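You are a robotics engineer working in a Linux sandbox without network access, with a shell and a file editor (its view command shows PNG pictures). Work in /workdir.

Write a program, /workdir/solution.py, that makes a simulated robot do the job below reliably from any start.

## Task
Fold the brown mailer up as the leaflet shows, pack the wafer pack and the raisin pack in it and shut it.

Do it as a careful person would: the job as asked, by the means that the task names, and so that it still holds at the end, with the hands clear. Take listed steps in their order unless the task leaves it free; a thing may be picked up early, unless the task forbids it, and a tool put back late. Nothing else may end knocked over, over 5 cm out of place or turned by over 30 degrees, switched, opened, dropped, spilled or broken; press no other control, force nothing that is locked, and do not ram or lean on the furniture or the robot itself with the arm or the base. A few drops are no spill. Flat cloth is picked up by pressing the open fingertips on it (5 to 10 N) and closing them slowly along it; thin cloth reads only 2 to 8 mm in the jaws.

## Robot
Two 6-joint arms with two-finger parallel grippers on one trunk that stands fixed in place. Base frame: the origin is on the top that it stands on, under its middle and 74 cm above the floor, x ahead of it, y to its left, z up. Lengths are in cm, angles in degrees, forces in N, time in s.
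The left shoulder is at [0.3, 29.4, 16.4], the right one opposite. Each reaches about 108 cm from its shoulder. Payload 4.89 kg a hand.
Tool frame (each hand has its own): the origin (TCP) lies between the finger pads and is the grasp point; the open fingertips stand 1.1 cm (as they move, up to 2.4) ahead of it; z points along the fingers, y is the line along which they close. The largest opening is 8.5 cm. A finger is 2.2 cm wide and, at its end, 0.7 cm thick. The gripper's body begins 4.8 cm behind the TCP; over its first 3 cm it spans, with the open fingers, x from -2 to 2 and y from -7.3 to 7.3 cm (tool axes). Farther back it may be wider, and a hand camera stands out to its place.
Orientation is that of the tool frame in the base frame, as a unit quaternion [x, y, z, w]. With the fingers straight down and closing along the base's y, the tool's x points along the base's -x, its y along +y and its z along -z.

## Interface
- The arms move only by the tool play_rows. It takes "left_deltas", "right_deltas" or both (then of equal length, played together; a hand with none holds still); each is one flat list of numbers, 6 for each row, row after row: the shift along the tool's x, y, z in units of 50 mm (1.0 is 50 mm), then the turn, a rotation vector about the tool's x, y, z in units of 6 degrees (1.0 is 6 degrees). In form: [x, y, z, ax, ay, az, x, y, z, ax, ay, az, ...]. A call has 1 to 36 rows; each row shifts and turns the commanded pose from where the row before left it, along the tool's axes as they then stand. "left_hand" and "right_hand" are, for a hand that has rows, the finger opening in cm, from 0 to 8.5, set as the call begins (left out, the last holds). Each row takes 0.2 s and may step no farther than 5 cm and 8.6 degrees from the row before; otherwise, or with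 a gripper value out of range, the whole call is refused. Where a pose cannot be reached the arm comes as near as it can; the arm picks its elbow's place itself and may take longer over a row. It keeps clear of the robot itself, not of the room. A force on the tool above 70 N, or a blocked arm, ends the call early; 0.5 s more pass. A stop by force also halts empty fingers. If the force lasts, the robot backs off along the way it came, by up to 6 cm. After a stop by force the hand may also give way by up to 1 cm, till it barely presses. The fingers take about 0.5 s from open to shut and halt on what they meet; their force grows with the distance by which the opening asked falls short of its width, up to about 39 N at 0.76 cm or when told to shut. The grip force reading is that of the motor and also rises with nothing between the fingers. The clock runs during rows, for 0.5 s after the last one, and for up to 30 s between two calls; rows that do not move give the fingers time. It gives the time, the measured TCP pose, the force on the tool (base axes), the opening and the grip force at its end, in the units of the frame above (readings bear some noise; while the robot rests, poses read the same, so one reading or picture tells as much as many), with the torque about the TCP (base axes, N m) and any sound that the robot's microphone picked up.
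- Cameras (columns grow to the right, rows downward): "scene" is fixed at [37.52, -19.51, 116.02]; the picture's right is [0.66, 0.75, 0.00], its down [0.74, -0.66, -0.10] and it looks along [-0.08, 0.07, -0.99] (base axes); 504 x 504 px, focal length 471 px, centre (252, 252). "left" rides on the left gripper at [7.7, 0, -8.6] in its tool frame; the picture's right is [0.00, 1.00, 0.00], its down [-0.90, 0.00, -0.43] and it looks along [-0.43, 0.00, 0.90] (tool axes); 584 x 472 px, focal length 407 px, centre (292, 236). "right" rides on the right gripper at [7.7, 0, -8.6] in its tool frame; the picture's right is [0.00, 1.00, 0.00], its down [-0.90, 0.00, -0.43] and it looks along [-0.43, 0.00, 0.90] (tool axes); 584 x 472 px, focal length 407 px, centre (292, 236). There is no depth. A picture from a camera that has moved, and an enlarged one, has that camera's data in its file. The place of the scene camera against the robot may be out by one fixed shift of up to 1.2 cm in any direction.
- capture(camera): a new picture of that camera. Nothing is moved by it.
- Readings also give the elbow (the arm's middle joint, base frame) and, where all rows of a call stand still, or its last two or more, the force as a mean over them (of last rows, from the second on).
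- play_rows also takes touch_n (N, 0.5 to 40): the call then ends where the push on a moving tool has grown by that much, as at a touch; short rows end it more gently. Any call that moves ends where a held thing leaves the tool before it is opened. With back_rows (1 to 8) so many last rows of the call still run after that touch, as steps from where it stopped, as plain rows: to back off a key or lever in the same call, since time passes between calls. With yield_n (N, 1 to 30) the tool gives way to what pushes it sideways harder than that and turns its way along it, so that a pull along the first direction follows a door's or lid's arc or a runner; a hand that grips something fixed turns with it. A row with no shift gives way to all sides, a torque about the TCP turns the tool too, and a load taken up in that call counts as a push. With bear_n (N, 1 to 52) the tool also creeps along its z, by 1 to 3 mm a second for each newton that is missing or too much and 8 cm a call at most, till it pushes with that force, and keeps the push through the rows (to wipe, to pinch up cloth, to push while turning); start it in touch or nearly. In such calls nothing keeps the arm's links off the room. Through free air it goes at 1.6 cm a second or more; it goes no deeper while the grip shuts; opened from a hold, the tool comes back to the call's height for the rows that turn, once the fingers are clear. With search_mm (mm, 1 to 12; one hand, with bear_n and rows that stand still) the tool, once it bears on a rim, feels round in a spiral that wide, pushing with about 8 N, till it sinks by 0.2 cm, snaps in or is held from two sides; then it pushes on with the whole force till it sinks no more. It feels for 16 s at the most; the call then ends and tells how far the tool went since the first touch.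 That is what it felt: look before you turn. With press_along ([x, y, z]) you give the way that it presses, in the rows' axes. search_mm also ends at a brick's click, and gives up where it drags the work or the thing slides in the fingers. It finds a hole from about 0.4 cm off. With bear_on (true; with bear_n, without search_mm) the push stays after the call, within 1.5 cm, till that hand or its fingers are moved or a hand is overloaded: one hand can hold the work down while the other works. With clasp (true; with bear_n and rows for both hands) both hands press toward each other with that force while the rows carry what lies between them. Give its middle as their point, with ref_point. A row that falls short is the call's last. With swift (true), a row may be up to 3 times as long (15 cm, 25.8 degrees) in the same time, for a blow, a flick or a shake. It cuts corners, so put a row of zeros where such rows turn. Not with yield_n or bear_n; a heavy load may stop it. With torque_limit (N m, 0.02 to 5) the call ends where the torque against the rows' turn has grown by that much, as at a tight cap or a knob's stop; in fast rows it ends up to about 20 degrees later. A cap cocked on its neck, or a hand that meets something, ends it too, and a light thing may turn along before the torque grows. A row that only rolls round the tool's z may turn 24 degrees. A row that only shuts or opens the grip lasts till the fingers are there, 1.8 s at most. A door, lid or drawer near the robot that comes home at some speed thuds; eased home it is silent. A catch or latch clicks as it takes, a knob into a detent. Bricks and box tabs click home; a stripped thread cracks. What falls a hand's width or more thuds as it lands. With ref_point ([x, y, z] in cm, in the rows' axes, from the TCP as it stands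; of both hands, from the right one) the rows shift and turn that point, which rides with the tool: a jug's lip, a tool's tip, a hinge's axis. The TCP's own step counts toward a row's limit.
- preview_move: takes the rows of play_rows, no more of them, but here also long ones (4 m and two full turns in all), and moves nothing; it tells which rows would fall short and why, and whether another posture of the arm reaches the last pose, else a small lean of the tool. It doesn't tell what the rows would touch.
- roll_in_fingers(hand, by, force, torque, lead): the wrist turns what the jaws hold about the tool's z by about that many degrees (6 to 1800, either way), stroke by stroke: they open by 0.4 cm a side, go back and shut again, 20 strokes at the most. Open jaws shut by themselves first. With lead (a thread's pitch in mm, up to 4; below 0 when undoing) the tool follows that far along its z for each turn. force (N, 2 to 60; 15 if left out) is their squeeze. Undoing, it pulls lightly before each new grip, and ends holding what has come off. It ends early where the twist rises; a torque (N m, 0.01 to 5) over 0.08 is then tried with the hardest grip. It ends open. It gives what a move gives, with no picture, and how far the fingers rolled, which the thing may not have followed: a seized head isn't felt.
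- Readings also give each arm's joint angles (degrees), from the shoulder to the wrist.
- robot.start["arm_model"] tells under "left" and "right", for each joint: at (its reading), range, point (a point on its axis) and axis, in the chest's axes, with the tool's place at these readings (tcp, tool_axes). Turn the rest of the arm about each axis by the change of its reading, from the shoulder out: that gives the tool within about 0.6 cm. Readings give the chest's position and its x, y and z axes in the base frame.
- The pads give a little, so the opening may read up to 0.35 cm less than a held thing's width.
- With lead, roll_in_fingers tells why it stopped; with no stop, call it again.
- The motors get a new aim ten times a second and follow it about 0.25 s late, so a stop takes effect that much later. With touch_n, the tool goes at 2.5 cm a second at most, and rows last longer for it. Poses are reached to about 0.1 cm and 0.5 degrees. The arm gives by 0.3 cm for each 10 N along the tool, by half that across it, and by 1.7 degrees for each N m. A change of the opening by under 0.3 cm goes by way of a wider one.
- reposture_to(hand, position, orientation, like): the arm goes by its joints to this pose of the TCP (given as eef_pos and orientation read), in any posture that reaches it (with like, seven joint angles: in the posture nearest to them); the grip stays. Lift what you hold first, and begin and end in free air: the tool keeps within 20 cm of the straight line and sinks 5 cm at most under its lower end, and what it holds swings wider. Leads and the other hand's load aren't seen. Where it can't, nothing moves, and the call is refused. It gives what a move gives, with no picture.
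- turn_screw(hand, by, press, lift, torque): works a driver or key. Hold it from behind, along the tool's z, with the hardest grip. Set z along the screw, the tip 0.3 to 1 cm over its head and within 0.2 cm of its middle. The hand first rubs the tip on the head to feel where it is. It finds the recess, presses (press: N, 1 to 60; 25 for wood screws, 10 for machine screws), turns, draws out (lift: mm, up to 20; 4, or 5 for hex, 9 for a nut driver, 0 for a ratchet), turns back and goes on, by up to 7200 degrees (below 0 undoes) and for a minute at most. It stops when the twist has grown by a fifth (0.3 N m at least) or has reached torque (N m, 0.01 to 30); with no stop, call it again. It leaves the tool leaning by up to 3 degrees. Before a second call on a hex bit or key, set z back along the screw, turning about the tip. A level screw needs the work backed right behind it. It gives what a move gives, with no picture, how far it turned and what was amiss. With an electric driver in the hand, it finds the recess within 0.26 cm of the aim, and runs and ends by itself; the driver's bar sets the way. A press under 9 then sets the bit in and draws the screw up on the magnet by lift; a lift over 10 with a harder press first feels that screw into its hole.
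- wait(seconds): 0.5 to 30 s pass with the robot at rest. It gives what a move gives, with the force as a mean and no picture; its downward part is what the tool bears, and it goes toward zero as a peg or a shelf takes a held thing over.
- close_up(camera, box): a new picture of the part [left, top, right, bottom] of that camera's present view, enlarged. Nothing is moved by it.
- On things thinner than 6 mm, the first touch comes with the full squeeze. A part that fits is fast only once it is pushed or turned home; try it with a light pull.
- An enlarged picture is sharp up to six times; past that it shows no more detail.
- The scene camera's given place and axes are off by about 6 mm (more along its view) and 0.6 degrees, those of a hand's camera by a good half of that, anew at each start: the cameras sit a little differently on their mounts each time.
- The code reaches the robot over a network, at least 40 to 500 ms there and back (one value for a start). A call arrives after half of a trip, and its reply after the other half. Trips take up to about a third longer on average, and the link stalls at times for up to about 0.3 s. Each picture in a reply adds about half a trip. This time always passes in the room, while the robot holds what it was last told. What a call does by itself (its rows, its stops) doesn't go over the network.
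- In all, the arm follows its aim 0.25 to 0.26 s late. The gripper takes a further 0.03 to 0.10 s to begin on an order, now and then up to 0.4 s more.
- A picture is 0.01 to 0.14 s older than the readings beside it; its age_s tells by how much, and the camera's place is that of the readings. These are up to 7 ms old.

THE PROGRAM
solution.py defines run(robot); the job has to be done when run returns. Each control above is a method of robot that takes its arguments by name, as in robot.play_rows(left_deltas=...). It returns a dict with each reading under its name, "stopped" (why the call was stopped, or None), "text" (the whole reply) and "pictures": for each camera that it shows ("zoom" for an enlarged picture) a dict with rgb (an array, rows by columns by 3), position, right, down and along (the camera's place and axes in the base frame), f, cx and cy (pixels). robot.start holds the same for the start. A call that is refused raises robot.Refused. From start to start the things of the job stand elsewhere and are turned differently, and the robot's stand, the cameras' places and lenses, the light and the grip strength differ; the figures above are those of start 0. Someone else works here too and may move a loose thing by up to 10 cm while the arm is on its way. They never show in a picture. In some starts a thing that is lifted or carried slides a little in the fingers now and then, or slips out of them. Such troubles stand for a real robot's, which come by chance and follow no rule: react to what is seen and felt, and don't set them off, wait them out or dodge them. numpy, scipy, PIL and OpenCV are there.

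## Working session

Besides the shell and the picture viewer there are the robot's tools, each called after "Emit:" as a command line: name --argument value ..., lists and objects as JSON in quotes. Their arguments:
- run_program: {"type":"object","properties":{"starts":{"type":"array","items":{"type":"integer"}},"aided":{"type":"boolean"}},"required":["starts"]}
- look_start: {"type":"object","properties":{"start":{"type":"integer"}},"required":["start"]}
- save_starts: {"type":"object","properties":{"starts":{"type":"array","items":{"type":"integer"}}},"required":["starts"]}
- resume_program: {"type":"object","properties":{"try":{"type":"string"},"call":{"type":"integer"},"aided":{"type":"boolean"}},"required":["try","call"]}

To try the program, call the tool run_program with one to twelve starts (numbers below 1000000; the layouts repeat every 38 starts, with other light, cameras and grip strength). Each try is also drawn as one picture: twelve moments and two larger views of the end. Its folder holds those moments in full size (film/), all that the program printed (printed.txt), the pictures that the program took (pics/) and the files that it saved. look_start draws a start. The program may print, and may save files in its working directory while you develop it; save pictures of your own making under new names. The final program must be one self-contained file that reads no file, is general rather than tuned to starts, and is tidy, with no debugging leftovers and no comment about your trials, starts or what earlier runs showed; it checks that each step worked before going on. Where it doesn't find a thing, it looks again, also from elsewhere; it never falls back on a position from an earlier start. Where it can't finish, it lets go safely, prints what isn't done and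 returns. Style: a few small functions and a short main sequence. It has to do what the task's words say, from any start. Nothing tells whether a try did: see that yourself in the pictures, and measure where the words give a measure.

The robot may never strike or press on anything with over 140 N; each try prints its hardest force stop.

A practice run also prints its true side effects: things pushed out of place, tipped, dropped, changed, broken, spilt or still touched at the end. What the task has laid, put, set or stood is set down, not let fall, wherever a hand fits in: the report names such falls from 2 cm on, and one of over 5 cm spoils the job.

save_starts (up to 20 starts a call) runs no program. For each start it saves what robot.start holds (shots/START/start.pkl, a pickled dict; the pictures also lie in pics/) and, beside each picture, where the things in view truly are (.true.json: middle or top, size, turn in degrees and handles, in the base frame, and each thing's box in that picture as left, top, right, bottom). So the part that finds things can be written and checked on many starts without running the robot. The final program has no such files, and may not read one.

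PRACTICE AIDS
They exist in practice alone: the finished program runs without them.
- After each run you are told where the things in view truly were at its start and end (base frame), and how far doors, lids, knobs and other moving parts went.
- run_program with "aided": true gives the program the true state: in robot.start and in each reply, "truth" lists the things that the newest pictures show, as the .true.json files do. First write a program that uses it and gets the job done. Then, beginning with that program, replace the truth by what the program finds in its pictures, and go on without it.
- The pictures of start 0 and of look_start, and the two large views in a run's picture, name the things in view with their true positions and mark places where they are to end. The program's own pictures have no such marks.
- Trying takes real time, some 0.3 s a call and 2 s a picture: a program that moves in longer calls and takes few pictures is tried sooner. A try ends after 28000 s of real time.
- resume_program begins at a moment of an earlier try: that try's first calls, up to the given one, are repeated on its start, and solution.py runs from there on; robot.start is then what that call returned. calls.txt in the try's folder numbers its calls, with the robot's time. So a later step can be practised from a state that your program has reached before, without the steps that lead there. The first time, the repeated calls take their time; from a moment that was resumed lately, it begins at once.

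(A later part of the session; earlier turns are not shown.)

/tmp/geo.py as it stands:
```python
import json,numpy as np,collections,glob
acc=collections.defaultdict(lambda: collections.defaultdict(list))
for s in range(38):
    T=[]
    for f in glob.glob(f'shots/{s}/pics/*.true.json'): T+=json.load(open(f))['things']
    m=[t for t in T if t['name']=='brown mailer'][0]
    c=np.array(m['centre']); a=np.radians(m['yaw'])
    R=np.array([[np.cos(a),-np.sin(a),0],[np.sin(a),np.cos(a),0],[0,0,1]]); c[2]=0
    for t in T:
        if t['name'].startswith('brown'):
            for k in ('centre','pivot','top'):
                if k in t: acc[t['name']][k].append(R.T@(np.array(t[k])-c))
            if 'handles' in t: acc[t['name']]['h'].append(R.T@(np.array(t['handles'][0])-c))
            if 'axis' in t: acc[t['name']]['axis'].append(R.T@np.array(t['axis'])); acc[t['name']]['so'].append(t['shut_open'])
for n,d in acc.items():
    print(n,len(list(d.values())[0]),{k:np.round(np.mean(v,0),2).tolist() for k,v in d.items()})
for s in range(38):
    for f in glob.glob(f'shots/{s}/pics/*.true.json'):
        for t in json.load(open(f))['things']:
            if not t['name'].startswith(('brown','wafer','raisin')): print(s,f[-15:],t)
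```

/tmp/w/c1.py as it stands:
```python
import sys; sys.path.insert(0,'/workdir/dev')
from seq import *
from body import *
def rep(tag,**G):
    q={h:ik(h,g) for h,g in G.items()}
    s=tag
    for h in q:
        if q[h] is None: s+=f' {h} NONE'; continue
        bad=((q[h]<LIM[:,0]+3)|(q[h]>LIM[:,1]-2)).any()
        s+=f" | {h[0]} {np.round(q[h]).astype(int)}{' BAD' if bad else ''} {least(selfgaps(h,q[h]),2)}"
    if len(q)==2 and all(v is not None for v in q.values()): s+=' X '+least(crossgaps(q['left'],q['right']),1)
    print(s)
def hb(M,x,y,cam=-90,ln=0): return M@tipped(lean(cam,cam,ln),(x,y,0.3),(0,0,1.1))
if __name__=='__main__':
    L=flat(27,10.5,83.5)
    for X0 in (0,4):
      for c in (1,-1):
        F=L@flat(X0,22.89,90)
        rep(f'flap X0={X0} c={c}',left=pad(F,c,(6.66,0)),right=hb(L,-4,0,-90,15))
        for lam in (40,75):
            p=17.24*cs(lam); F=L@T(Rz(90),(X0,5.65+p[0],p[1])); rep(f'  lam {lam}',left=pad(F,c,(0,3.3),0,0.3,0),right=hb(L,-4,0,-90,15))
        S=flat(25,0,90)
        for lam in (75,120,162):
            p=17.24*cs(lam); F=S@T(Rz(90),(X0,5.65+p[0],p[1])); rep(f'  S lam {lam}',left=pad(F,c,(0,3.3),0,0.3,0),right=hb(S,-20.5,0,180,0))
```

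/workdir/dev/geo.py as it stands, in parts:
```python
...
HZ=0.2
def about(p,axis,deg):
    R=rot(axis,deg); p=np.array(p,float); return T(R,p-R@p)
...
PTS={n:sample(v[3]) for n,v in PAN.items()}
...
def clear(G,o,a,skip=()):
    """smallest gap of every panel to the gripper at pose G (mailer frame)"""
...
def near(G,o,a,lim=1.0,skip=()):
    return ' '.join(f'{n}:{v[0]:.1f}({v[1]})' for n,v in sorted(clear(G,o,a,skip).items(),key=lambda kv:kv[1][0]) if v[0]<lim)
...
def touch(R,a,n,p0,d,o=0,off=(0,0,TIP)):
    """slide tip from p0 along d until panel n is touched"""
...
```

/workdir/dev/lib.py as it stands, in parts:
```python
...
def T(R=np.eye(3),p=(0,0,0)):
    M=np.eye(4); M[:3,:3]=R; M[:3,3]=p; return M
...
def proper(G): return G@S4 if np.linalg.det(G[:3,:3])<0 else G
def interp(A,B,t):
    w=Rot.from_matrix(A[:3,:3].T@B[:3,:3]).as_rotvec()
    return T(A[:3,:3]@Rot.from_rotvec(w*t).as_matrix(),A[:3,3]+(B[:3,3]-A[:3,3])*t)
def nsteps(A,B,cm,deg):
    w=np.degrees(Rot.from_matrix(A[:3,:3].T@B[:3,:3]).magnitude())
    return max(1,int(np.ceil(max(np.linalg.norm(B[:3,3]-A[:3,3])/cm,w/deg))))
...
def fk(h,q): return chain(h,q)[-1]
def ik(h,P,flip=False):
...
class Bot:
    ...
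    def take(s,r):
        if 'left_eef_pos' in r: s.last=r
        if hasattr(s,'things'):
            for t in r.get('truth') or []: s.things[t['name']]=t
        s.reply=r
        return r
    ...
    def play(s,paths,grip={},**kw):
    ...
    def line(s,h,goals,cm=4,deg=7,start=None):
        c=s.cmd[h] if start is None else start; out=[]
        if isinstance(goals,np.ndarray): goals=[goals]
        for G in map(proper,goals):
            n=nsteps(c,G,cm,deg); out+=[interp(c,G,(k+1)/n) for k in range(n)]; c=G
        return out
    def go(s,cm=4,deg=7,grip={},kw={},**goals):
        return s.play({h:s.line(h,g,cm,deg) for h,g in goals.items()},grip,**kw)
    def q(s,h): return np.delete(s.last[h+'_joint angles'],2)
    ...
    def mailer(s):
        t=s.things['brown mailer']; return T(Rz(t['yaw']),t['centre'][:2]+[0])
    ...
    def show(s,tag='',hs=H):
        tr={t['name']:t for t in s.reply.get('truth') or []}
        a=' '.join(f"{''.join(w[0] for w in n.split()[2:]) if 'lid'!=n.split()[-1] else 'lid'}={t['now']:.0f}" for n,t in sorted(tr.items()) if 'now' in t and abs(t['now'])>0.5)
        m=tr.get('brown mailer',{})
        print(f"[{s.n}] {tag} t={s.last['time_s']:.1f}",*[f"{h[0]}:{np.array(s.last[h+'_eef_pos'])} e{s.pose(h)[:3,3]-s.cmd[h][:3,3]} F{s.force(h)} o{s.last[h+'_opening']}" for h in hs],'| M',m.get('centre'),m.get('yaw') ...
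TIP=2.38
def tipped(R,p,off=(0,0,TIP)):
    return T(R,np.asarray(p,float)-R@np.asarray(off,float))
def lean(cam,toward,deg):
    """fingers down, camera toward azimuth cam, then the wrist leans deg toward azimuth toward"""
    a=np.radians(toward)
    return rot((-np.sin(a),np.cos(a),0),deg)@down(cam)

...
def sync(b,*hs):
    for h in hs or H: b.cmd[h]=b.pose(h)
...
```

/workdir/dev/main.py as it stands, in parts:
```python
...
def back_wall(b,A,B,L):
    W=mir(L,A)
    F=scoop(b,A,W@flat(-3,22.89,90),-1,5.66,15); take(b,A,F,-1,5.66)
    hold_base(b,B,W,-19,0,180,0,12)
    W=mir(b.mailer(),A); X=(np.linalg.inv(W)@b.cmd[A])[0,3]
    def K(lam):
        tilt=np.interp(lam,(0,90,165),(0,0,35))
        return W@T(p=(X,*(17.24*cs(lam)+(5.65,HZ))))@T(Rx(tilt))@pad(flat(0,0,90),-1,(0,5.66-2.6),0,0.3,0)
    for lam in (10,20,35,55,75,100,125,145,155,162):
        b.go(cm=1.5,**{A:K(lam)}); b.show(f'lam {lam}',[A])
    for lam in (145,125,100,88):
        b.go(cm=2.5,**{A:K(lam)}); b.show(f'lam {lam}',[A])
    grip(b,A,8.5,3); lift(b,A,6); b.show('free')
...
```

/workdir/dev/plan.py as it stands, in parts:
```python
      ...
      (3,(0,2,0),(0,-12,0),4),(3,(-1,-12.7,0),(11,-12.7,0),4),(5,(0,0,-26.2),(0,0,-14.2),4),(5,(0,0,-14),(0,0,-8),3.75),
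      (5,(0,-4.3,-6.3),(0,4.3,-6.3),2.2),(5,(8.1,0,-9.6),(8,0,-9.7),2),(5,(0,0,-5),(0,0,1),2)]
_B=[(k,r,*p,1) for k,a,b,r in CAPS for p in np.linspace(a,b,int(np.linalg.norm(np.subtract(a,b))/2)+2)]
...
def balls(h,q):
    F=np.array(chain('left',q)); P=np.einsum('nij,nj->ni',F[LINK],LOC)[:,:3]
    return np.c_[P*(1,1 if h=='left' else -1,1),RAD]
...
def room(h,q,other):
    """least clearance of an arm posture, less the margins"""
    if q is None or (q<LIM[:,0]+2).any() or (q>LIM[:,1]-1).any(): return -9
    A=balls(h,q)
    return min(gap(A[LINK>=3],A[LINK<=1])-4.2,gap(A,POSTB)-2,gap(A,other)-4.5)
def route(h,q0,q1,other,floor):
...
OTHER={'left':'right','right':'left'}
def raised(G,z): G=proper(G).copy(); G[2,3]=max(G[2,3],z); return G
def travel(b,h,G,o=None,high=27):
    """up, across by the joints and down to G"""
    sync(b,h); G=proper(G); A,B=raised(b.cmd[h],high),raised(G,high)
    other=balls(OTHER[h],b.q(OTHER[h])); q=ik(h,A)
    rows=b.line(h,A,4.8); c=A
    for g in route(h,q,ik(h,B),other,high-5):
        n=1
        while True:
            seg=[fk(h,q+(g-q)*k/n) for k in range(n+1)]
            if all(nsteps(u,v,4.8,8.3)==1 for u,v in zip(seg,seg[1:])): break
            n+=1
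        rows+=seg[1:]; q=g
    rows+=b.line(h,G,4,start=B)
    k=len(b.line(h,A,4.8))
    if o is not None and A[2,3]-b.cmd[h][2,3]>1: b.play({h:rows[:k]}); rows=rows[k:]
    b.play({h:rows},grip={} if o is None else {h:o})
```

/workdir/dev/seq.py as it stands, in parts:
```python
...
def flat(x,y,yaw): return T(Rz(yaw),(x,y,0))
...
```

```bash
cd /workdir; python - <<'EOF'
s=open('dev/plan.py').read()
i=s.index("def travel")
s=s[:i]+'''def travel(b,h,G,o=None,high=27):
    """up, across by the joints and down to G"""
    sync(b,h); G=proper(G); B=raised(G,high)
    if b.cmd[h][2,3]<high-1: b.go(cm=4.8,**{h:raised(b.cmd[h],high)}); sync(b,h)
    other=balls(OTHER[h],b.q(OTHER[h])); q=ik(h,b.cmd[h]); rows=[]
    for g in route(h,q,ik(h,B),other,high-5):
        n=1
        while True:
            seg=[fk(h,q+(g-q)*k/n) for k in range(n+1)]
            if all(nsteps(u,v,4.8,8.3)==1 for u,v in zip(seg,seg[1:])): break
            n+=1
        rows+=seg[1:]; q=g
    b.play({h:rows+b.line(h,G,4,start=B)},grip={} if o is None else {h:o})
'''
open('dev/plan.py','w').write(s)
s=open('dev/main.py').read()
s=s.replace("""take(b,A,F,-1,5.66)
    hold_base""","""take(b,A,F,-1,5.66); overbend_back(b,A,B,W)
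def overbend_back(b,A,B,W):
    hold_base""")
s+='''
def overbend_front(b,h,W,X=3,top=170):
    """a shut finger on the wall's outer face"""
    def K(a,r=4.6,gap=0):
        ln=np.interp(a,(50,90,170),(25,12,12)); y,z=r*cs(a)+(0.15+gap)*cs(a-90)
        return W@tipped(lean(-90,-90,ln),(X,-5.65-y,HZ+z),(-1.1 if a<180-ln else 1.1,0,TIP))
    travel(b,h,W@tipped(lean(-90,-90,25),(X,-12,5),(-1.1,0,TIP)),0)
    for a in (55,70,90,110,130,150,160,top):
        b.go(cm=1.2,**{h:K(a)}); b.show(f'fw {a}',[h])
    b.go(cm=1.5,**{h:[K(a) for a in (150,130,110,90,75)]}); b.show('front done')
'''
open('dev/main.py','w').write(s)
EOF
cat > solution.py <<'EOF'
import sys; sys.path.insert(0,'/workdir/dev')
from main import *
def run(robot):
    b=Bot(robot); b.show('start'); overbend_back(b,'left','right',b.mailer())
    overbend_front(b,'left',b.mailer())
EOF
cat > /tmp/w/c5.py <<'EOF'
from c1 import *
from main import *
import geo
for a in (50,55,70,90,110,130,150,160,170):
    ln=np.interp(a,(50,90,170),(25,12,12)); y,z=4.6*cs(a)+(0.15)*cs(a-90)
    G=tipped(lean(-90,-90,ln),(3,-5.65-y,HZ+z),(-1.1 if a<180-ln else 1.1,0,TIP))
    print(a,geo.near(G,0,{'fw':a,'bw':86},2.5)); rep('   ',left=flat(27,16,87)@G,right=hb(flat(27,16,87),-19,0,180,0))
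EOF
cd /tmp/w; python c5.py; tail -5 /workdir/runs/055_start5/calls.txt | cut -c1-150
```

```text
50 fw:-0.4(pad+)
    | l [  14   12  121  108   85 -170] g-f2:12.2 u1-foot:16.5 | r [ 45  13 132 145  90 -42] cam-f2:11.1 g-f2:11.7 X palm-palm:15.8
55 fw:-0.3(pad+)
    | l [  14   10  122  109   86 -170] g-f2:12.2 u1-foot:16.5 | r [ 45  13 132 145  90 -42] cam-f2:11.1 g-f2:11.7 X palm-palm:15.6
70 fw:-0.1(pad-)
    | l [  15    6  126  114   86 -169] g-f2:12.1 u1-foot:16.5 | r [ 45  13 132 145  90 -42] cam-f2:11.1 g-f2:11.7 X palm-g:15.0
90 fw:0.0(pad+)
    | l [  16    0  132  120   87 -167] g-f2:12.0 palm-f2:16.4 | r [ 45  13 132 145  90 -42] cam-f2:11.1 g-f2:11.7 X palm-w3:13.7
110 fw:0.0(pad+)
    | l [  17   -2  134  121   87 -167] g-f2:12.0 palm-f2:16.4 | r [ 45  13 132 145  90 -42] cam-f2:11.1 g-f2:11.7 X palm-w3:13.1
130 fw:0.0(pad+)
    | l [  17   -2  137  122   87 -166] g-f2:12.0 palm-f2:16.4 | r [ 45  13 132 145  90 -42] cam-f2:11.1 g-f2:11.7 X palm-g:12.6
150 fw:0.0(pad+) base:1.8(pad+) table:2.2(pad+)
    | l [  18   -2  139  125   87 -166] g-f2:12.1 w2-u2:15.9 | r [ 45  13 132 145  90 -42] cam-f2:11.1 g-f2:11.7 X palm-g:12.3
160 fw:-0.0(pad+) base:1.1(pad+) table:1.5(pad+)
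    | l [  18   -1  140  127   87 -166] g-f2:12.1 w2-u2:15.5 | r [ 45  13 132 145  90 -42] cam-f2:11.1 g-f2:11.7 X palm-g:12.3
170 fw:-0.0(pad+) base:0.8(pad+) table:1.1(pad+)
    | l [  19   -4  143  127   87 -164] g-f2:12.1 w2-u2:13.9 | r [ 45  13 132 145  90 -42] cam-f2:11.1 g-f2:11.7 X palm-g:11.8
31 71.9 s play_rows
32 73.3 s play_rows
33 74.9 s play_rows
34 76.2 s play_rows
35 78.4 s play_rows
```

```bash
cd /workdir; python - <<'EOF'
s=open('dev/main.py').read()
s=s.replace("def overbend_front(b,h,W,X=3,top=170):","def overbend_front(b,h,W,X=-2.5,top=170):").replace("def K(a,r=4.6,gap=0):","def K(a,r=5.0,gap=0):").replace("(50,90,170),(25,12,12)","(50,90,170),(32,14,14)").replace("lean(-90,-90,25),(X,-12,5)","lean(-90,-90,32),(X,-11.5,4)")
open('dev/main.py','w').write(s)
EOF
```

```text
(no output)
```

Emit:
resume_program --try "runs/055_start5" --call 33 --aided true

```text
start 5: the program ran to its end; ended at 119 s after 30 calls; force stops 0; side effects: mailer left inner is still touched; picture: runs/056_start5/film.png
truly, at the start (base frame, cm): brown mailer middle [29.7, -0.6, 0.2], turned 94.0 degrees; wafer pack middle [29.3, -33.9, 0.9], turned 156.0 degrees; brown mailer inside top [29.3, -0.7, 0.3], turned 94.0 degrees; raisin pack middle [23.6, 42.6, 0.9], turned -154.0 degrees; brown mailer right front ear middle [37.5, 11.4, 0.2], turned to -0.0 degrees (shut 90.0, open 0.0); brown mailer right inner wall middle [28.3, 18.7, 0.2], turned to 0.0 degrees (shut 90.0, open 0.0); brown mailer right wall top middle [28.6, 15.3, 0.2], turned to 0.0 degrees (shut 90.0, open 0.0); brown mailer left front ear middle [39.1, -11.5, 0.2], turned to -0.0 degrees (shut 90.0, open 0.0); brown mailer right outer wall middle [28.8, 11.8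, 0.2], turned to -0.0 degrees (shut 90.0, open 0.0); brown mailer front wall middle [38.4, 0.0, 0.2], turned to 0.0 degrees (shut 90.0, open 0.0); brown mailer left inner wall middle [31.0, -20.0, 0.2], turned to 0.0 degrees (shut 90.0, open 0.0); brown mailer left wall top middle [30.8, -16.6, 0.2], turned to 0.0 degrees (shut 90.0, open 0.0); brown mailer left outer wall middle [30.6, -13.1, 0.2], turned to -0.0 degrees (shut 90.0, open 0.0); brown mailer right back ear middle [20.2, 10.2, 0.2], turned to 0.0 degrees (shut 90.0, open 0.0)
truly, at the end (base frame, cm): brown mailer middle [24.9, 16.2, 0.2], turned 92.0 degrees; wafer pack middle [29.3, -33.9, 0.9], turned 156.0 degrees; brown mailer inside top [24.5, 16.2, 0.3], turned 92.0 degrees; raisin pack middle [23.6, 42.6, 0.9], turned -154.0 degrees; brown mailer left inner wall middle [25.7, -3.2, 0.1], turned to 1.0 degrees (shut 90.0, open 0.0); brown mailer left wall top middle [25.6, 0.3, 0.1], turned to -0.9 degrees (shut 90.0, open 0.0); brown mailer left outer wall middle [25.4, 3.7, 0.2], turned to -0.0 degrees (shut 90.0, open 0.0); brown mailer front wall middle [31.1, 16.5, 3.2], turned to 80.3 degrees (shut 90.0, open 0.0); brown mailer left front ear middle [32.0, 5.1, 3.0], turned to -10.8 degrees (shut 90.0, open 0.0); brown mailer left back ear middle [18.7, 4.5, 3.0], turned to -1.1 degrees (shut 90.0, open 0.0); brown mailer right front ear middle [31.1, 27.9, 3.0], turned to -10.8 degrees (shut 90.0, open 0.0); brown mailer left lid wing middle [17.2, 5.4, 11.6], turned to 0.1 degrees (shut 90.0, open 0.0); brown mailer back wall middle [18.2, 16.0, 3.1], turned to 69.9 degrees (shut 90.0, open 0.0); brown mailer lid middle [16.8, 15.9, 11.6], turned to 16.6 degrees (shut 90.0, open 0.0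); brown mailer right outer wall middle [24.5, 28.7, 0.2], turned to 0.7 degrees (shut 90.0, open 0.0); brown mailer right wall top middle [24.3, 32.2, 0.2], turned to -0.0 degrees (shut 90.0, open 0.0)
truly, parts that move: brown mailer right front ear turns from 90 (shut) to 0 (open) degrees: -0 at the start, -27 to -0 on the way, -10.8 at the end; brown mailer right inner wall turns from 90 (shut) to 0 (open) degrees: 0 at the start, 0 to 0 on the way, -0 at the end; brown mailer right wall top turns from 90 (shut) to 0 (open) degrees: 0 at the start, 0 to 0.2 on the way, -0 at the end; brown mailer left front ear turns from 90 (shut) to 0 (open) degrees: -0 at the start, -27 to -0 on the way, -10.8 at the end; brown mailer right outer wall turns from 90 (shut) to 0 (open) degrees: -0 at the start, -0 to 0.8 on the way, 0.7 at the end; brown mailer front wall turns from 90 (shut) to 0 (open) degrees: 0 at the start, 0 to 149.6 on the way, 80.3 at the end; brown mailer left inner wall turns from 90 (shut) to 0 (open) degrees: 0 at the start, 0 to 3.9 on the way, 1 at the end; brown mailer left wall top turns from 90 (shut) to 0 (open) degrees: 0 at the start, -1 to 2.8 on the way, -0.9 at the end
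0 bw=139 fw=43 lbe=-5 liw=1 lwt=-1 lid=38 tf=-51
[15] lam 145 t=97.3 l:[37.56 12.57 14.14] e[-0.   -0.01 -0.86] F[3.5 2.6 4.4] o0.3 | M [27.0, 16.1, 0.2] 87.0 0 bw=128 fw=43 lbe=-1 liw=1 lwt=-1 lid=30 tf=-40
[16] lam 125 t=98.5 l:[32.73 12.72 18.7 ] e[ 0.22 -0.12 -0.86] F[4.  2.7 4.7] o0.3 | M [27.0, 16.1, 0.2] 87.0 1 bw=107 fw=43 lbe=-1 liw=1 llw=13 low=1 lwt=-1 lid=30 tf=-30
[17] lam 100 t=99.9 l:[24.8  13.25 22.01] e[ 0.26 -0.01 -0.6 ] F[1.1 1.4 3.4] o0.3 | M [27.0, 16.1, 0.2] 87.0 0 bw=83 fw=43 lbe=-1 liw=1 lwt=-1 lid=27 rbe=-1 tf=-14
[18] lam 88 t=100.9 l:[20.72 13.44 22.37] e[ 0.22 -0.03 -0.51] F[0.3 1.2 3.9] o0.3 | M [27.0, 16.1, 0.2] 87.0 0 bw=72 fw=43 lbe=-1 liw=1 lwt=-1 lid=25 rbe=-1 tf=-6
[20] free t=103.8 l:[20.66 13.4  28.28] e[0. 0. 0.] F[-1.1  0.2  0. ] o8.54 r:[26.49 -2.66  1.27] e[ 0.11  0.03 -0.03] F[-2.6 -3.5 39.8] o8.59 | M [27.0, 16.2, 0.2] 87.0 0 bw=72 fw=43 lbe=-1 liw=1 lwt=-1 lid=17 rbe=-1 tf=-5
[22] fw 55 t=109.3 l:[37.43 13.28  5.68] e[-0.2   0.14 -0.05] F[2.  1.2 0.2] o0.0 | M [27.0, 16.2, 0.2] 87.0 0 bw=72 fw=58 lbe=-1 liw=1 lwt=-1 lid=17
[23] fw 70 t=110.3 l:[36.15 13.32  6.53] e[-0.15  0.11 -0.08] F[ 1.7 -0.6 -0.2] o0.0 | M [27.0, 16.2, 0.3] 87.0 0 bw=72 fw=71 lbe=-1 liw=1 low=-1 lid=17 rbe=-1
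[24] fw 90 t=111.3 l:[34.16 13.38  7.24] e[-0.14  0.07 -0.  ] F[ 3.  -1.   0.2] o0.0 | M [27.0, 16.2, 0.4] 87.0 0 bw=72 fw=91 lbe=-1 liw=1 low=-1 lid=17 rbe=-1
[25] fw 110 t=112.3 l:[32.53 13.47  6.99] e[-0.06  0.07 -0.  ] F[ 3.5  0.2 -0.3] o0.0 | M [27.0, 16.2, 0.2] 87.0 0 bw=72 fw=110 lbe=-1 liw=1 lwt=-1 lid=17 rbe=-1
[26] fw 130 t=113.3 l:[30.96 13.54  6.17] e[-0.1   0.06  0.  ] F[ 4.  -1.1  2. ] o0.0 | M [27.0, 16.2, 0.2] 87.0 0 bw=72 fw=130 lbe=-1 liw=1 lwt=-1 lid=17 rbe=-1
[27] fw 150 t=114.4 l:[30.3  13.58  5.48] e[0.4  0.04 0.61] F[10.  1. 16.] o0.0 | M [27.0, 16.2, 0.2] 87.0 0 bw=72 fw=141 lbe=-1 lfe=-5 liw=1 lwt=-1 lid=17 rbe=-1 rfe=-5
[28] fw 160 t=115.2 l:[30.02 13.6   5.18] e[0.51 0.04 1.09] F[ 9.4 -1.  28.3] o0.0 | M [27.0, 16.2, 0.2] 87.0 0 bw=72 fw=145 lbe=-1 lfe=-14 liw=1 lwt=-1 lid=17 rbe=-1 rfe=-14
[29] fw 170 t=116.4 l:[27.93 13.79  4.88] e[0.8  0.1  1.09] F[19.5  2.2 26.8] o0.0 | M [24.9, 16.2, 0.2] 92.0 0 bw=70 fw=150 lbe=-1 lfe=-27 liw=1 lwt=-1 lid=17 rbe=-1 rfe=-27 row=1
[30] front done t=119.0 l:[35.76 13.32  6.83] e[-0.06  0.09  0.  ] F[-0.2  0.3  0. ] o0.0 r:[26.3  -2.66  1.17] e[-0.08  0.03 -0.13] F[-8.7 -2.3 39.5] o8.74 | M [24.9, 16.2, 0.2] 92.0 0 bw=70 fw=80 lbe=-1 lfe=-11 liw=1 lwt=-1 lid=17 rfe=-11 row=1
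```

```bash
cd /workdir; head -14 runs/056_start5/printed.txt | cut -c1-220
```

```text
[0] start t=74.9 l:[ 4.08 14.33  5.51] e[0. 0. 0.] F[11.9 -0.7  0.8] o0.33 r:[22.37 13.77  1.58] e[0. 0. 0.] F[ 0.  -0.6 38.8] o8.63 | M [27.4, 16.1, 0.2] 87.0 0 fw=51 tf=86
[4] held t=81.7 r:[26.38 -2.69  1.3 ] e[0. 0. 0.] F[-5.3 -5.8 38.6] o8.59 | M [26.9, 16.1, 0.2] 87.0 0 fw=51 liw=1 lwt=-1 tf=89
[5] lam 10 t=82.9 l:[ 4.   14.27  8.56] e[-0.15 -0.06 -0.09] F[ 9.  -3.4 -1.4] o0.33 | M [26.8, 16.1, 0.7] 87.0 0 bw=6 fw=51 liw=3 low=-4 lwt=2 lid=4 tf=79
[6] lam 20 t=84.1 l:[ 4.73 14.23 11.51] e[-0.19 -0.06 -0.04] F[ 2.8 -2.8 -2.2] o0.28 | M [26.9, 16.1, 0.9] 87.0 0 bw=12 fw=51 liw=4 low=-6 lwt=3 lid=8 tf=69
[7] lam 35 t=85.5 l:[ 6.88 14.18 15.26] e[-0.12  0.   -0.28] F[-2.3 -1.1 -1.3] o0.28 | M [26.9, 16.1, 0.6] 87.0 0 bw=26 fw=51 liw=2 low=-3 lwt=2 lid=12 tf=54
[8] lam 55 t=86.9 l:[11.27 13.99 19.44] e[ 0.04  0.03 -0.34] F[-1.8 -0.6 -0.9] o0.28 | M [26.9, 16.1, 0.2] 87.0 0 bw=47 fw=51 liw=1 lwt=-1 lid=11 tf=34
[9] lam 75 t=88.3 l:[16.74 13.6  22.03] e[ 0.09 -0.07 -0.28] F[-2.5  2.4  5.9] o0.28 | M [27.0, 16.1, 0.2] 87.0 0 bw=66 fw=51 liw=1 lwt=-1 lid=12 tf=14
[10] lam 100 t=90.2 l:[24.75 13.15 22.15] e[ 0.21 -0.11 -0.46] F[0.4 0.5 3. ] o0.28 | M [27.0, 16.1, 0.2] 87.0 1 bw=85 fw=51 liw=1 low=1 lwt=-1 lid=23 tf=-12
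[11] lam 125 t=92.0 l:[32.47 12.79 18.76] e[-0.04 -0.05 -0.8 ] F[-2.   2.8  2.2] o0.28 | M [27.0, 16.1, 0.2] 87.0 0 bw=105 fw=51 liw=1 llw=-11 lwt=-1 lid=32 tf=-29
[12] lam 145 t=93.7 l:[37.61 12.59 14.06] e[ 0.05  0.01 -0.94] F[0.1 1.4 2.7] o0.28 | M [27.0, 16.1, 0.2] 87.0 0 bw=128 fw=51 liw=1 lwt=-1 lid=29 tf=-40
[13] lam 155 t=94.9 l:[39.28 12.56 11.18] e[-0.18  0.08 -1.01] F[-0.3  1.6  1.4] o0.28 | M [27.0, 16.1, 0.2] 87.0 0 bw=136 fw=51 lbe=-1 liw=1 lwt=-1 lid=33 tf=-46
[14] lam 162 t=96.0 l:[40.07 12.48  8.92] e[-0.42  0.06 -1.15] F[-4.8  2.5  3.1] o0.31 | M [27.0, 16.1, 0.2] 87.0 0 bw=139 fw=43 lbe=-5 liw=1 lwt=-1 lid=38 tf=-51
[15] lam 145 t=97.3 l:[37.56 12.57 14.14] e[-0.   -0.01 -0.86] F[3.5 2.6 4.4] o0.3 | M [27.0, 16.1, 0.2] 87.0 0 bw=128 fw=43 lbe=-1 liw=1 lwt=-1 lid=30 tf=-40
[16] lam 125 t=98.5 l:[32.73 12.72 18.7 ] e[ 0.22 -0.12 -0.86] F[4.  2.7 4.7] o0.3 | M [27.0, 16.1, 0.2] 87.0 1 bw=107 fw=43 lbe=-1 liw=1 llw=13 low=1 lwt=-1 lid=30 tf=-30
```

View /workdir/runs/056_start5/film.png

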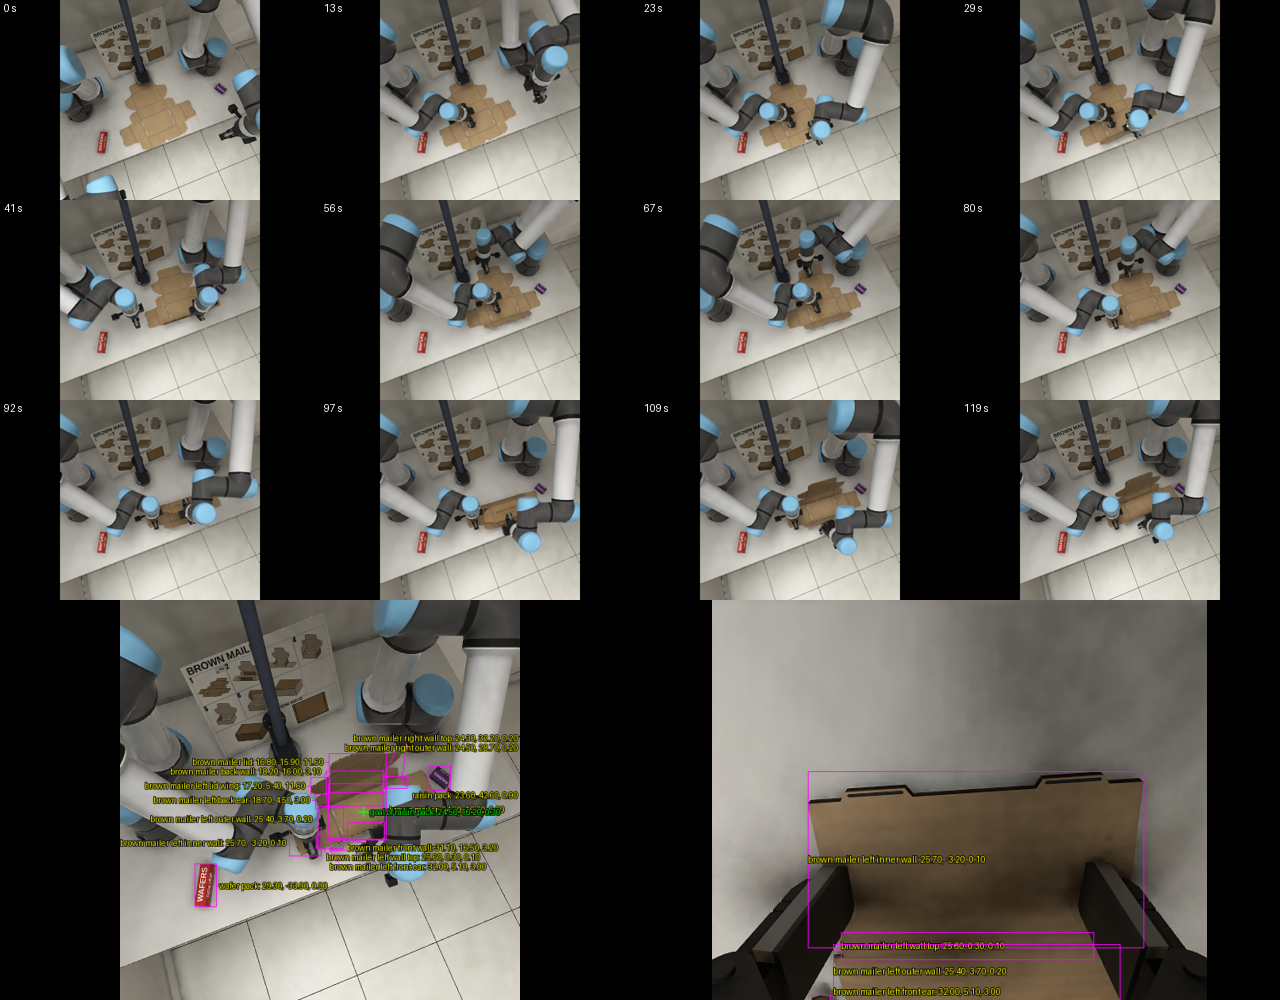

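```bash
cd /tmp/w; cat > c6.py <<'EOF'
from c1 import *
from main import *
import geo
bw=78
Wl=geo.about((0,5.65,0.2),(1,0,0),bw-90)
for ph,cam,tw,ln,r in ((-12,-40,-25,27,3.9),(0,-40,-25,27,3.9),(30,-50,-35,26,3.9),(60,-65,-55,24,3.9),(90,-80,-80,22,3.9),(115,-90,-100,22,3.9),(135,-90,-100,22,3.9),(150,-90,-100,22,3.9),(162,-90,-100,22,3.9)):
    a={'fw':90,'bw':bw,'rbe':ph,'rfe':85}
    d=np.array([*cs(-ph),0]); n=np.array([*cs(90-ph),0])
    p0=(Wl@(*((9,5.65,1.6)+r*d+3*n),1))[:3]; R=lean(cam,tw,ln)
    p,g=geo.touch(R,a,'rbe',p0,-Wl[:3,:3]@n)
    G=tipped(R,p); print(ph,p,g[1],g[2],geo.near(G,0,a,1.8,skip=('rbe',)))
    S=flat(24.5,0,90); rep('    A',left=S@G,right=S@tipped(lean(180,180,10),(-6.5,-5.65,0.4)))
    S=flat(21.5,0,-90); rep('    B',right=S@G,left=S@tipped(lean(180,180,10),(-6.5,-5.65,0.4)))
EOF
python c6.py | cut -c1-170
```

```text
-12 [11.33 13.56 -0.05] link+ [12.53  7.51  5.22] rlw:-1.3(palm) table:-0.6(pad-) lid:1.2(palm) bw:1.3(palm)
    A | l [  26  -18  166  148   63 -104] BAD w1-sh:-0.8 f2-sh:-0.6 | r [ 32   8 140 152  82 -58] cam-f2:12.7 g-f2:12.7 X palm-palm:18.2
    B | r [ 14  10 154 182  69 -33] w2-u2:7.6 w2-u1:7.9 | l [ 48  -1 150 156  83 -42] palm-foot:6.9 g-foot:9.2 X palm-palm:18.2
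0 [12.9  10.85  0.53] knuckle+ [14.1   6.58  4.5 ] rlw:-0.5(body) table:-0.0(pad-)
    A | l [  18  -23  165  138   63 -113] BAD w1-sh:0.1 f2-sh:0.3 | r [ 32   8 140 152  82 -58] cam-f2:12.7 g-f2:12.7 X palm-palm:18.6
    B | r [ 12   5 158 180  69 -35] w2-u2:4.6 w2-u1:4.7 | l [ 48  -1 150 156  83 -42] palm-foot:6.9 g-foot:9.2 X palm-palm:18.6
30 [13.42  5.79  1.6 ] back+ [13.43  4.09  5.03] row:0.7(pad-) rlw:0.8(block) table:1.1(pad-) rwt:1.2(pad-) riw:1.7(back-)
    A | l [  15  -15  156  131   66 -127] w2-u2:6.2 w1-sh:6.3 | r [ 32   8 140 152  82 -58] cam-f2:12.7 g-f2:12.7 X palm-g:16.6
    B | r [ 19  -3 164 182  75 -19] BAD w2-u1:0.9 w2-u2:0.9 | l [ 48  -1 150 156  83 -42] palm-foot:6.9 g-foot:9.2 X g-palm:16.6
60 [12.4   3.46  2.1 ] back+ [11.57  2.25  5.42] rfe:1.2(link+) row:1.3(pad-) table:1.6(pad-)
    A | l [  21   -6  146  126   70 -137] w2-u2:12.2 f2-sh:12.9 | r [ 32   8 140 152  82 -58] cam-f2:12.7 g-f2:12.7 X palm-g:13.4
    B | r [ 35  -2 161 183  90  10] w2-u2:2.8 w2-u1:2.9 | l [ 48  -1 150 156  83 -42] palm-foot:6.9 g-foot:9.2 X g-palm:13.4
90 [10.62  2.13  2.38] back+ [9.02 2.51 3.47] rfe:0.0(knuckle+) row:1.6(pad-) base:1.8(pad+)
    A | l [  29    2  136  120   76 -143] g-f2:13.2 w2-u2:17.3 | r [ 32   8 140 152  82 -58] cam-f2:12.7 g-f2:12.7 X palm-g:9.8
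    B | r [ 49   0 153 170 104  37] w2-u2:8.1 w2-u1:8.6 | l [ 48  -1 150 156  83 -42] palm-foot:6.9 g-foot:9.2 X g-palm:9.8
115 [8.87 1.79 2.45] back+ [7.33 2.63 3.45] rfe:0.1(knuckle-) base:1.7(pad+) row:1.7(pad-)
    A | l [  35    7  129  116   81 -147] g-f2:12.7 palm-f2:17.2 | r [ 32   8 140 152  82 -58] cam-f2:12.7 g-f2:12.7 X palm-g:7.1
    B | r [ 56   3 145 158 110  54] cam-foot:7.0 w3-post:8.5 | l [ 48  -1 150 156  83 -42] palm-foot:6.9 g-foot:9.2 X g-palm:7.1
135 [7.34 2.17 2.37] back+ [5.83 3.05 3.36] rfe:0.3(knuckle-) base:1.6(pad+)
    A | l [  37    8  128  116   80 -145] g-f2:12.8 tip-foot:17.0 | r [ 32   8 140 152  82 -58] cam-f2:12.7 g-f2:12.7 X palm-g:5.8
    B | r [ 57   6 143 157 110  55] cam-foot:6.5 w3-post:8.2 | l [ 48  -1 150 156  83 -42] palm-foot:6.9 g-foot:9.2 X g-palm:5.8
150 [6.29 2.9  2.22] back+ [4.9  3.84 3.19] rfe:0.7(knuckle-) base:1.4(pad+) table:1.8(pad+)
    A | l [  39    9  127  116   80 -143] g-f2:12.9 tip-foot:16.0 | r [ 32   8 140 152  82 -58] cam-f2:12.7 g-f2:12.7 X palm-palm:5.2
    B | r [ 57   7 141 157 110  55] cam-foot:6.7 w3-post:8.5 | l [ 48  -1 150 156  83 -42] palm-foot:6.9 g-foot:9.2 X palm-palm:5.2
162 [5.68 3.59 2.07] pad+ [4.96 4.77 2.48] base:1.3(pad+) bw:1.3(pad+) rfe:1.4(knuckle-) table:1.6(pad+)
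    A | l [  40    9  127  117   79 -142] g-f2:12.9 tip-foot:15.1 | r [ 32   8 140 152  82 -58] cam-f2:12.7 g-f2:12.7 X palm-palm:4.7
    B | r [ 56   9 140 157 110  55] cam-foot:7.1 w2-post:8.9 | l [ 48  -1 150 156  83 -42] palm-foot:6.9 g-foot:9.2 X palm-palm:4.7
```

```bash
cd /tmp/w; cat > c7.py <<'EOF'
from c1 import *
from main import *
import geo, itertools
for k in list(geo.PAN):
    if k not in ('rbe','rlw','lid','bw','rfe','fw'): geo.PTS[k]=geo.PTS[k][:1]
bw=76
Wl=geo.about((0,5.65,0.2),(1,0,0),bw-90)
far=np.array([[0,0,500,1.]])
def rooms(G,sh):
    return [room(h,ik(h,S@G),far) for S,h in ((flat(24.5,-sh,90),'left'),(flat(21.5,sh,-90),'right'))]
res=[]
a={'fw':90,'bw':bw,'rbe':0,'rfe':0}
for cam,out,fr,X,s in itertools.product((-90,-60,-30),(0,10,18),(10,18,26),(12.8,13.4),(3.0,)):
    tw=np.degrees(np.arctan2(-fr,out)); R=lean(cam,tw,np.hypot(out,fr))
    n=Wl[:3,:3]@(0,1,0); n=np.array([0,1,0.]); p0=np.array([X,9.5,s])
    p,g=geo.touch(R,a,'rbe',p0,-n)
    G=tipped(R,p); c=min(geo.clear(T(p=(0,d,0))@G,0,a,skip=('rbe',))['rlw'][0] for d in (0.4,-1))
    res.append((c,cam,out,fr,X,s,p,g[1],np.round(rooms(G,0),1),np.round(rooms(G,5),1)))
for r in sorted(res,key=lambda r:-r[0])[:25]: print(f'{r[0]:.2f}',*r[1:])
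EOF
python c7.py | cut -c1-170
```

```text
-0.05 -30 18 26 13.4 3.0 [13.4   9.45  3.  ] back+ [ 4.9 -2.3] [7.4 2.3]
-0.25 -30 10 26 13.4 3.0 [13.4   9.57  3.  ] back+ [7.1 0.9] [8.8 5.2]
-0.27 -60 18 26 13.4 3.0 [13.4   9.66  3.  ] back+ [ 5.  -2.2] [7.3 2.4]
-0.33 -30 18 26 12.8 3.0 [12.8   9.71  3.  ] back+ [ 5.2 -1.6] [7.6 3. ]
-0.47 -30 18 18 13.4 3.0 [13.4   9.13  3.  ] back+ [ 3.  -0.2] [5.5 3.7]
-0.58 -60 18 18 13.4 3.0 [13.4   9.29  3.  ] back+ [ 2.9 -0.1] [5.5 3.8]
-0.67 -60 18 26 12.8 3.0 [12.8   9.88  3.  ] back+ [ 5.1 -1.5] [7.5 3.1]
-0.71 -60 10 26 13.4 3.0 [13.4   9.79  3.  ] back+ [7.4 1.1] [8.6 5.3]
-0.71 -30 18 18 12.8 3.0 [12.8   9.33  3.  ] back+ [3.2 0.3] [5.8 4.3]
-0.76 -30 10 26 12.8 3.0 [12.8   9.81  3.  ] back+ [7.6 1.6] [8.3 5.8]
-0.78 -30 18 10 13.4 3.0 [13.4   8.86  3.  ] back+ [0.6 2.3] [3.7 5.6]
-0.93 -90 18 26 13.4 3.0 [13.4   9.32  3.  ] back+ [ 5.2 -2.4] [7.5 2.3]
-0.95 -60 18 18 12.8 3.0 [12.8   9.47  3.  ] back+ [3.1 0.4] [5.7 4.4]
-0.97 -60 18 10 13.4 3.0 [13.4   8.97  3.  ] back+ [0.5 2.3] [3.6 5.6]
-1.00 -30 10 18 13.4 3.0 [13.4   9.22  3.  ] back+ [5.6 2.8] [8.5 6.7]
-1.00 -30 18 10 12.8 3.0 [12.8   9.02  3.  ] back+ [0.9 2.7] [4.  6.1]
-1.03 -90 0 26 13.4 3.0 [13.4   9.72  3.  ] back+ [10.5  4.8] [8.5 8.8]
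-1.05 -60 10 26 12.8 3.0 [12.8  10.02  3.  ] back+ [7.5 1.7] [8.1 5.9]
-1.06 -90 18 26 12.8 3.0 [12.8   9.53  3.  ] back+ [ 5.3 -1.7] [7.7 2.9]
-1.07 -60 10 18 13.4 3.0 [13.4   9.39  3.  ] back+ [5.6 2.9] [8.4 6.7]
-1.07 -90 10 26 13.4 3.0 [13.4   9.48  3.  ] back+ [7.5 0.9] [8.8 5.2]
-1.08 -90 18 18 12.8 3.0 [12.8  9.1  3. ] back+ [3.3 0.2] [5.9 4.2]
-1.08 -90 10 18 13.4 3.0 [13.4   9.04  3.  ] back+ [5.7 2.7] [8.6 6.6]
-1.08 -90 10 26 12.8 3.0 [12.8   9.71  3.  ] back+ [7.7 1.5] [8.4 5.8]
-1.08 -90 18 18 13.4 3.0 [13.4   8.93  3.  ] back+ [ 3.1 -0.4] [5.6 3.6]
```

```bash
cd /tmp/w; python - <<'EOF'
s=open('/workdir/dev/plan.py').read()
s=s.replace("(5,(0,0,-5),(0,0,1),2)]","(5,(0,0,-5),(0,0,1),2),(5,(-3.7,0,-9.6),(-3.6,0,-9.6),1)]")
open('/workdir/dev/plan.py','w').write(s)
EOF
cat > c8.py <<'EOF'
from c1 import *
from main import *
import geo
far=np.array([[0,0,500,1.]])
def rooms(G,sh):
    return np.round([room(h,ik(h,S@G),far) for S,h in ((flat(24.5,-sh,90),'left'),(flat(21.5,sh,-90),'right'))],1)
bw=78
Wl=geo.about((0,5.65,0.2),(1,0,0),bw-90)
for ph,cam,out,fr,r in ((-8,-15,32,-6,4.2),(0,-15,32,-6,4.2),(20,-25,31,-3,4.1),(40,-45,28,2,4),(60,-65,22,8,3.9),(80,-80,12,12,3.9),(100,-90,4,14,3.9),(120,-90,0,16,3.9),(140,-90,0,18,3.9),(152,-90,0,18,3.9),(160,-90,0,18,3.9)):
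    a={'fw':90,'bw':bw,'rbe':ph,'rfe':85}
    d=np.array([*cs(-ph),0]); n=np.array([*cs(90-ph),0])
    p0=(Wl@(*((9,5.65,2.2)+r*d+2.5*n),1))[:3]; R=lean(cam,np.degrees(np.arctan2(-fr,out)),np.hypot(out,fr))
    p,g=geo.touch(R,a,'rbe',p0,-Wl[:3,:3]@n)
    G=tipped(R,p); print(ph,p,g[1],g[2],geo.near(G,0,a,1.8,skip=('rbe',)),rooms(G,4),rooms(G,7))
EOF
python c8.py | cut -c1-190
```

```text
-8 [12.89  8.49  1.64] back+ [14.05  6.85  2.33] rlw:0.4(block) table:0.9(pad-) [-9.   5.3] [-9.   6.8]
0 [13.2   7.76  1.8 ] back+ [14.1   6.11  2.28] rlw:-0.2(block) table:1.1(pad-) row:1.4(pad+) [-9.   4.7] [-9.   6.2]
20 [13.37  6.09  2.15] back+ [13.8   4.45  2.84] rlw:0.1(block) row:1.2(pad-) table:1.5(pad-) rwt:1.7(pad-) [-9.   2.7] [-9.   4.3]
40 [13.01  4.66  2.46] back+ [12.92  2.96  3.25] rlw:0.4(block) row:1.5(pad-) [-1.3  1.3] [0.8 3.3]
60 [12.23  3.48  2.71] back+ [11.57  1.84  3.49] rlw:1.1(block) [4.2 1.8] [6.1 4.1]
80 [11.08  2.55  2.9 ] back+ [9.91 1.25 3.62] rfe:1.5(back+) [10.1  5.5] [11.9  7. ]
100 [9.85 2.05 3.01] back+ [8.41 2.96 4.15] rfe:0.9(pad+) [14.1  5.6] [14.   4.6]
120 [8.47 1.96 3.03] back+ [7.02 2.89 3.91] rfe:0.8(back-) [14.4  4.4] [14.   3.7]
140 [6.95 2.52 2.91] back+ [5.57 3.44 3.79] rfe:1.1(knuckle-) [13.6  4.1] [13.4  3.7]
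152 [6.18 3.13 2.78] pad+ [5.48 4.33 3.09] rfe:1.4(knuckle-) [12.9  4.5] [12.8  4.4]
160 [5.78 3.55 2.69] pad+ [5.01 4.74 3.  ] bw:1.5(pad+) rfe:1.6(knuckle-) [12.4  4.9] [12.4  4.8]
```

```bash
cd /tmp/w; cat > c7.py <<'EOF'
from c1 import *
from main import *
import geo, itertools
for k in list(geo.PAN):
    if k not in ('rbe','rlw','lid','bw','rfe','fw'): geo.PTS[k]=geo.PTS[k][:1]
bw=77
far=np.array([[0,0,500,1.]])
def rooms(G,sh):
    return [room(h,ik(h,S@G),far) for S,h in ((flat(24.5,-sh,90),'left'),(flat(21.5,sh,-90),'right'))]
res=[]
a={'fw':90,'bw':bw,'rbe':0,'rfe':0}
for cam,out,fr,X,s in itertools.product((-50,-35,-20,0),(22,27,32),(10,16,22),(13.2,),(1.5,3.0)):
    tw=np.degrees(np.arctan2(-fr,out)); R=lean(cam,tw,np.hypot(out,fr))
    rm=np.round(rooms(tipped(R,(X,9,s)),7),1)
    if rm.min()<0.5: continue
    n=np.array([0,1,0.]); p0=np.array([X,10.5,s])
    p,g=geo.touch(R,a,'rbe',p0,-n)
    G=tipped(R,p); c=min((geo.clear(T(p=(0,d,0))@G,0,a,skip=('rbe',))['rlw'][:2] for d in (0.5,-1,-2)))
    res.append((c[0],c[1],cam,out,fr,X,s,p,g[1],g[2],rm))
for r in sorted(res,key=lambda r:-r[0])[:14]: print(f'{r[0]:.2f}',*r[1:])
EOF
python c7.py | cut -c1-170
```

```text
0.89 link- 0 27 22 13.2 3.0 [13.2   9.18  3.  ] back+ [13.19  6.78  5.02] [4.6 1.6]
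0.63 block 0 32 16 13.2 3.0 [13.2   8.88  3.  ] back+ [13.27  6.77  4.97] [0.9 1. ]
0.58 block -20 32 16 13.2 3.0 [13.2   8.73  3.  ] back+ [14.1   6.66  4.48] [0.9 1. ]
0.46 block -35 32 16 13.2 3.0 [13.2   8.91  3.  ] back+ [14.1   6.66  4.48] [0.9 1. ]
0.37 block 0 27 16 13.2 3.0 [13.2   8.92  3.  ] back+ [13.11  6.79  5.07] [2.8 2.7]
0.35 link+ -50 32 16 13.2 3.0 [13.2  9.1  3. ] back+ [13.93  6.68  4.58] [0.9 1. ]
0.28 link- 0 22 22 13.2 3.0 [13.2   9.24  3.  ] back+ [13.02  6.81  5.12] [6.4 3.3]
0.19 block -20 27 22 13.2 3.0 [13.2   9.02  3.  ] back+ [14.1   6.66  4.48] [4.6 1.6]
0.18 block 0 22 16 13.2 3.0 [13.2   8.96  3.  ] back+ [12.94  6.82  5.16] [4.9 4.4]
0.13 block -35 27 22 13.2 3.0 [13.2   9.24  3.  ] back+ [14.1   6.66  4.48] [4.6 1.6]
0.05 block -50 27 22 13.2 3.0 [13.2   9.39  3.  ] back+ [13.85  6.69  4.63] [4.6 1.6]
-0.06 block -50 27 16 13.2 3.0 [13.2   9.13  3.  ] back+ [13.77  6.7   4.68] [2.8 2.7]
-0.07 block -20 27 16 13.2 3.0 [13.2   8.79  3.  ] back+ [14.1   6.66  4.48] [2.8 2.7]
-0.14 block -35 27 16 13.2 3.0 [13.2   9.03  3.  ] back+ [14.1   6.66  4.48] [2.8 2.7]
```

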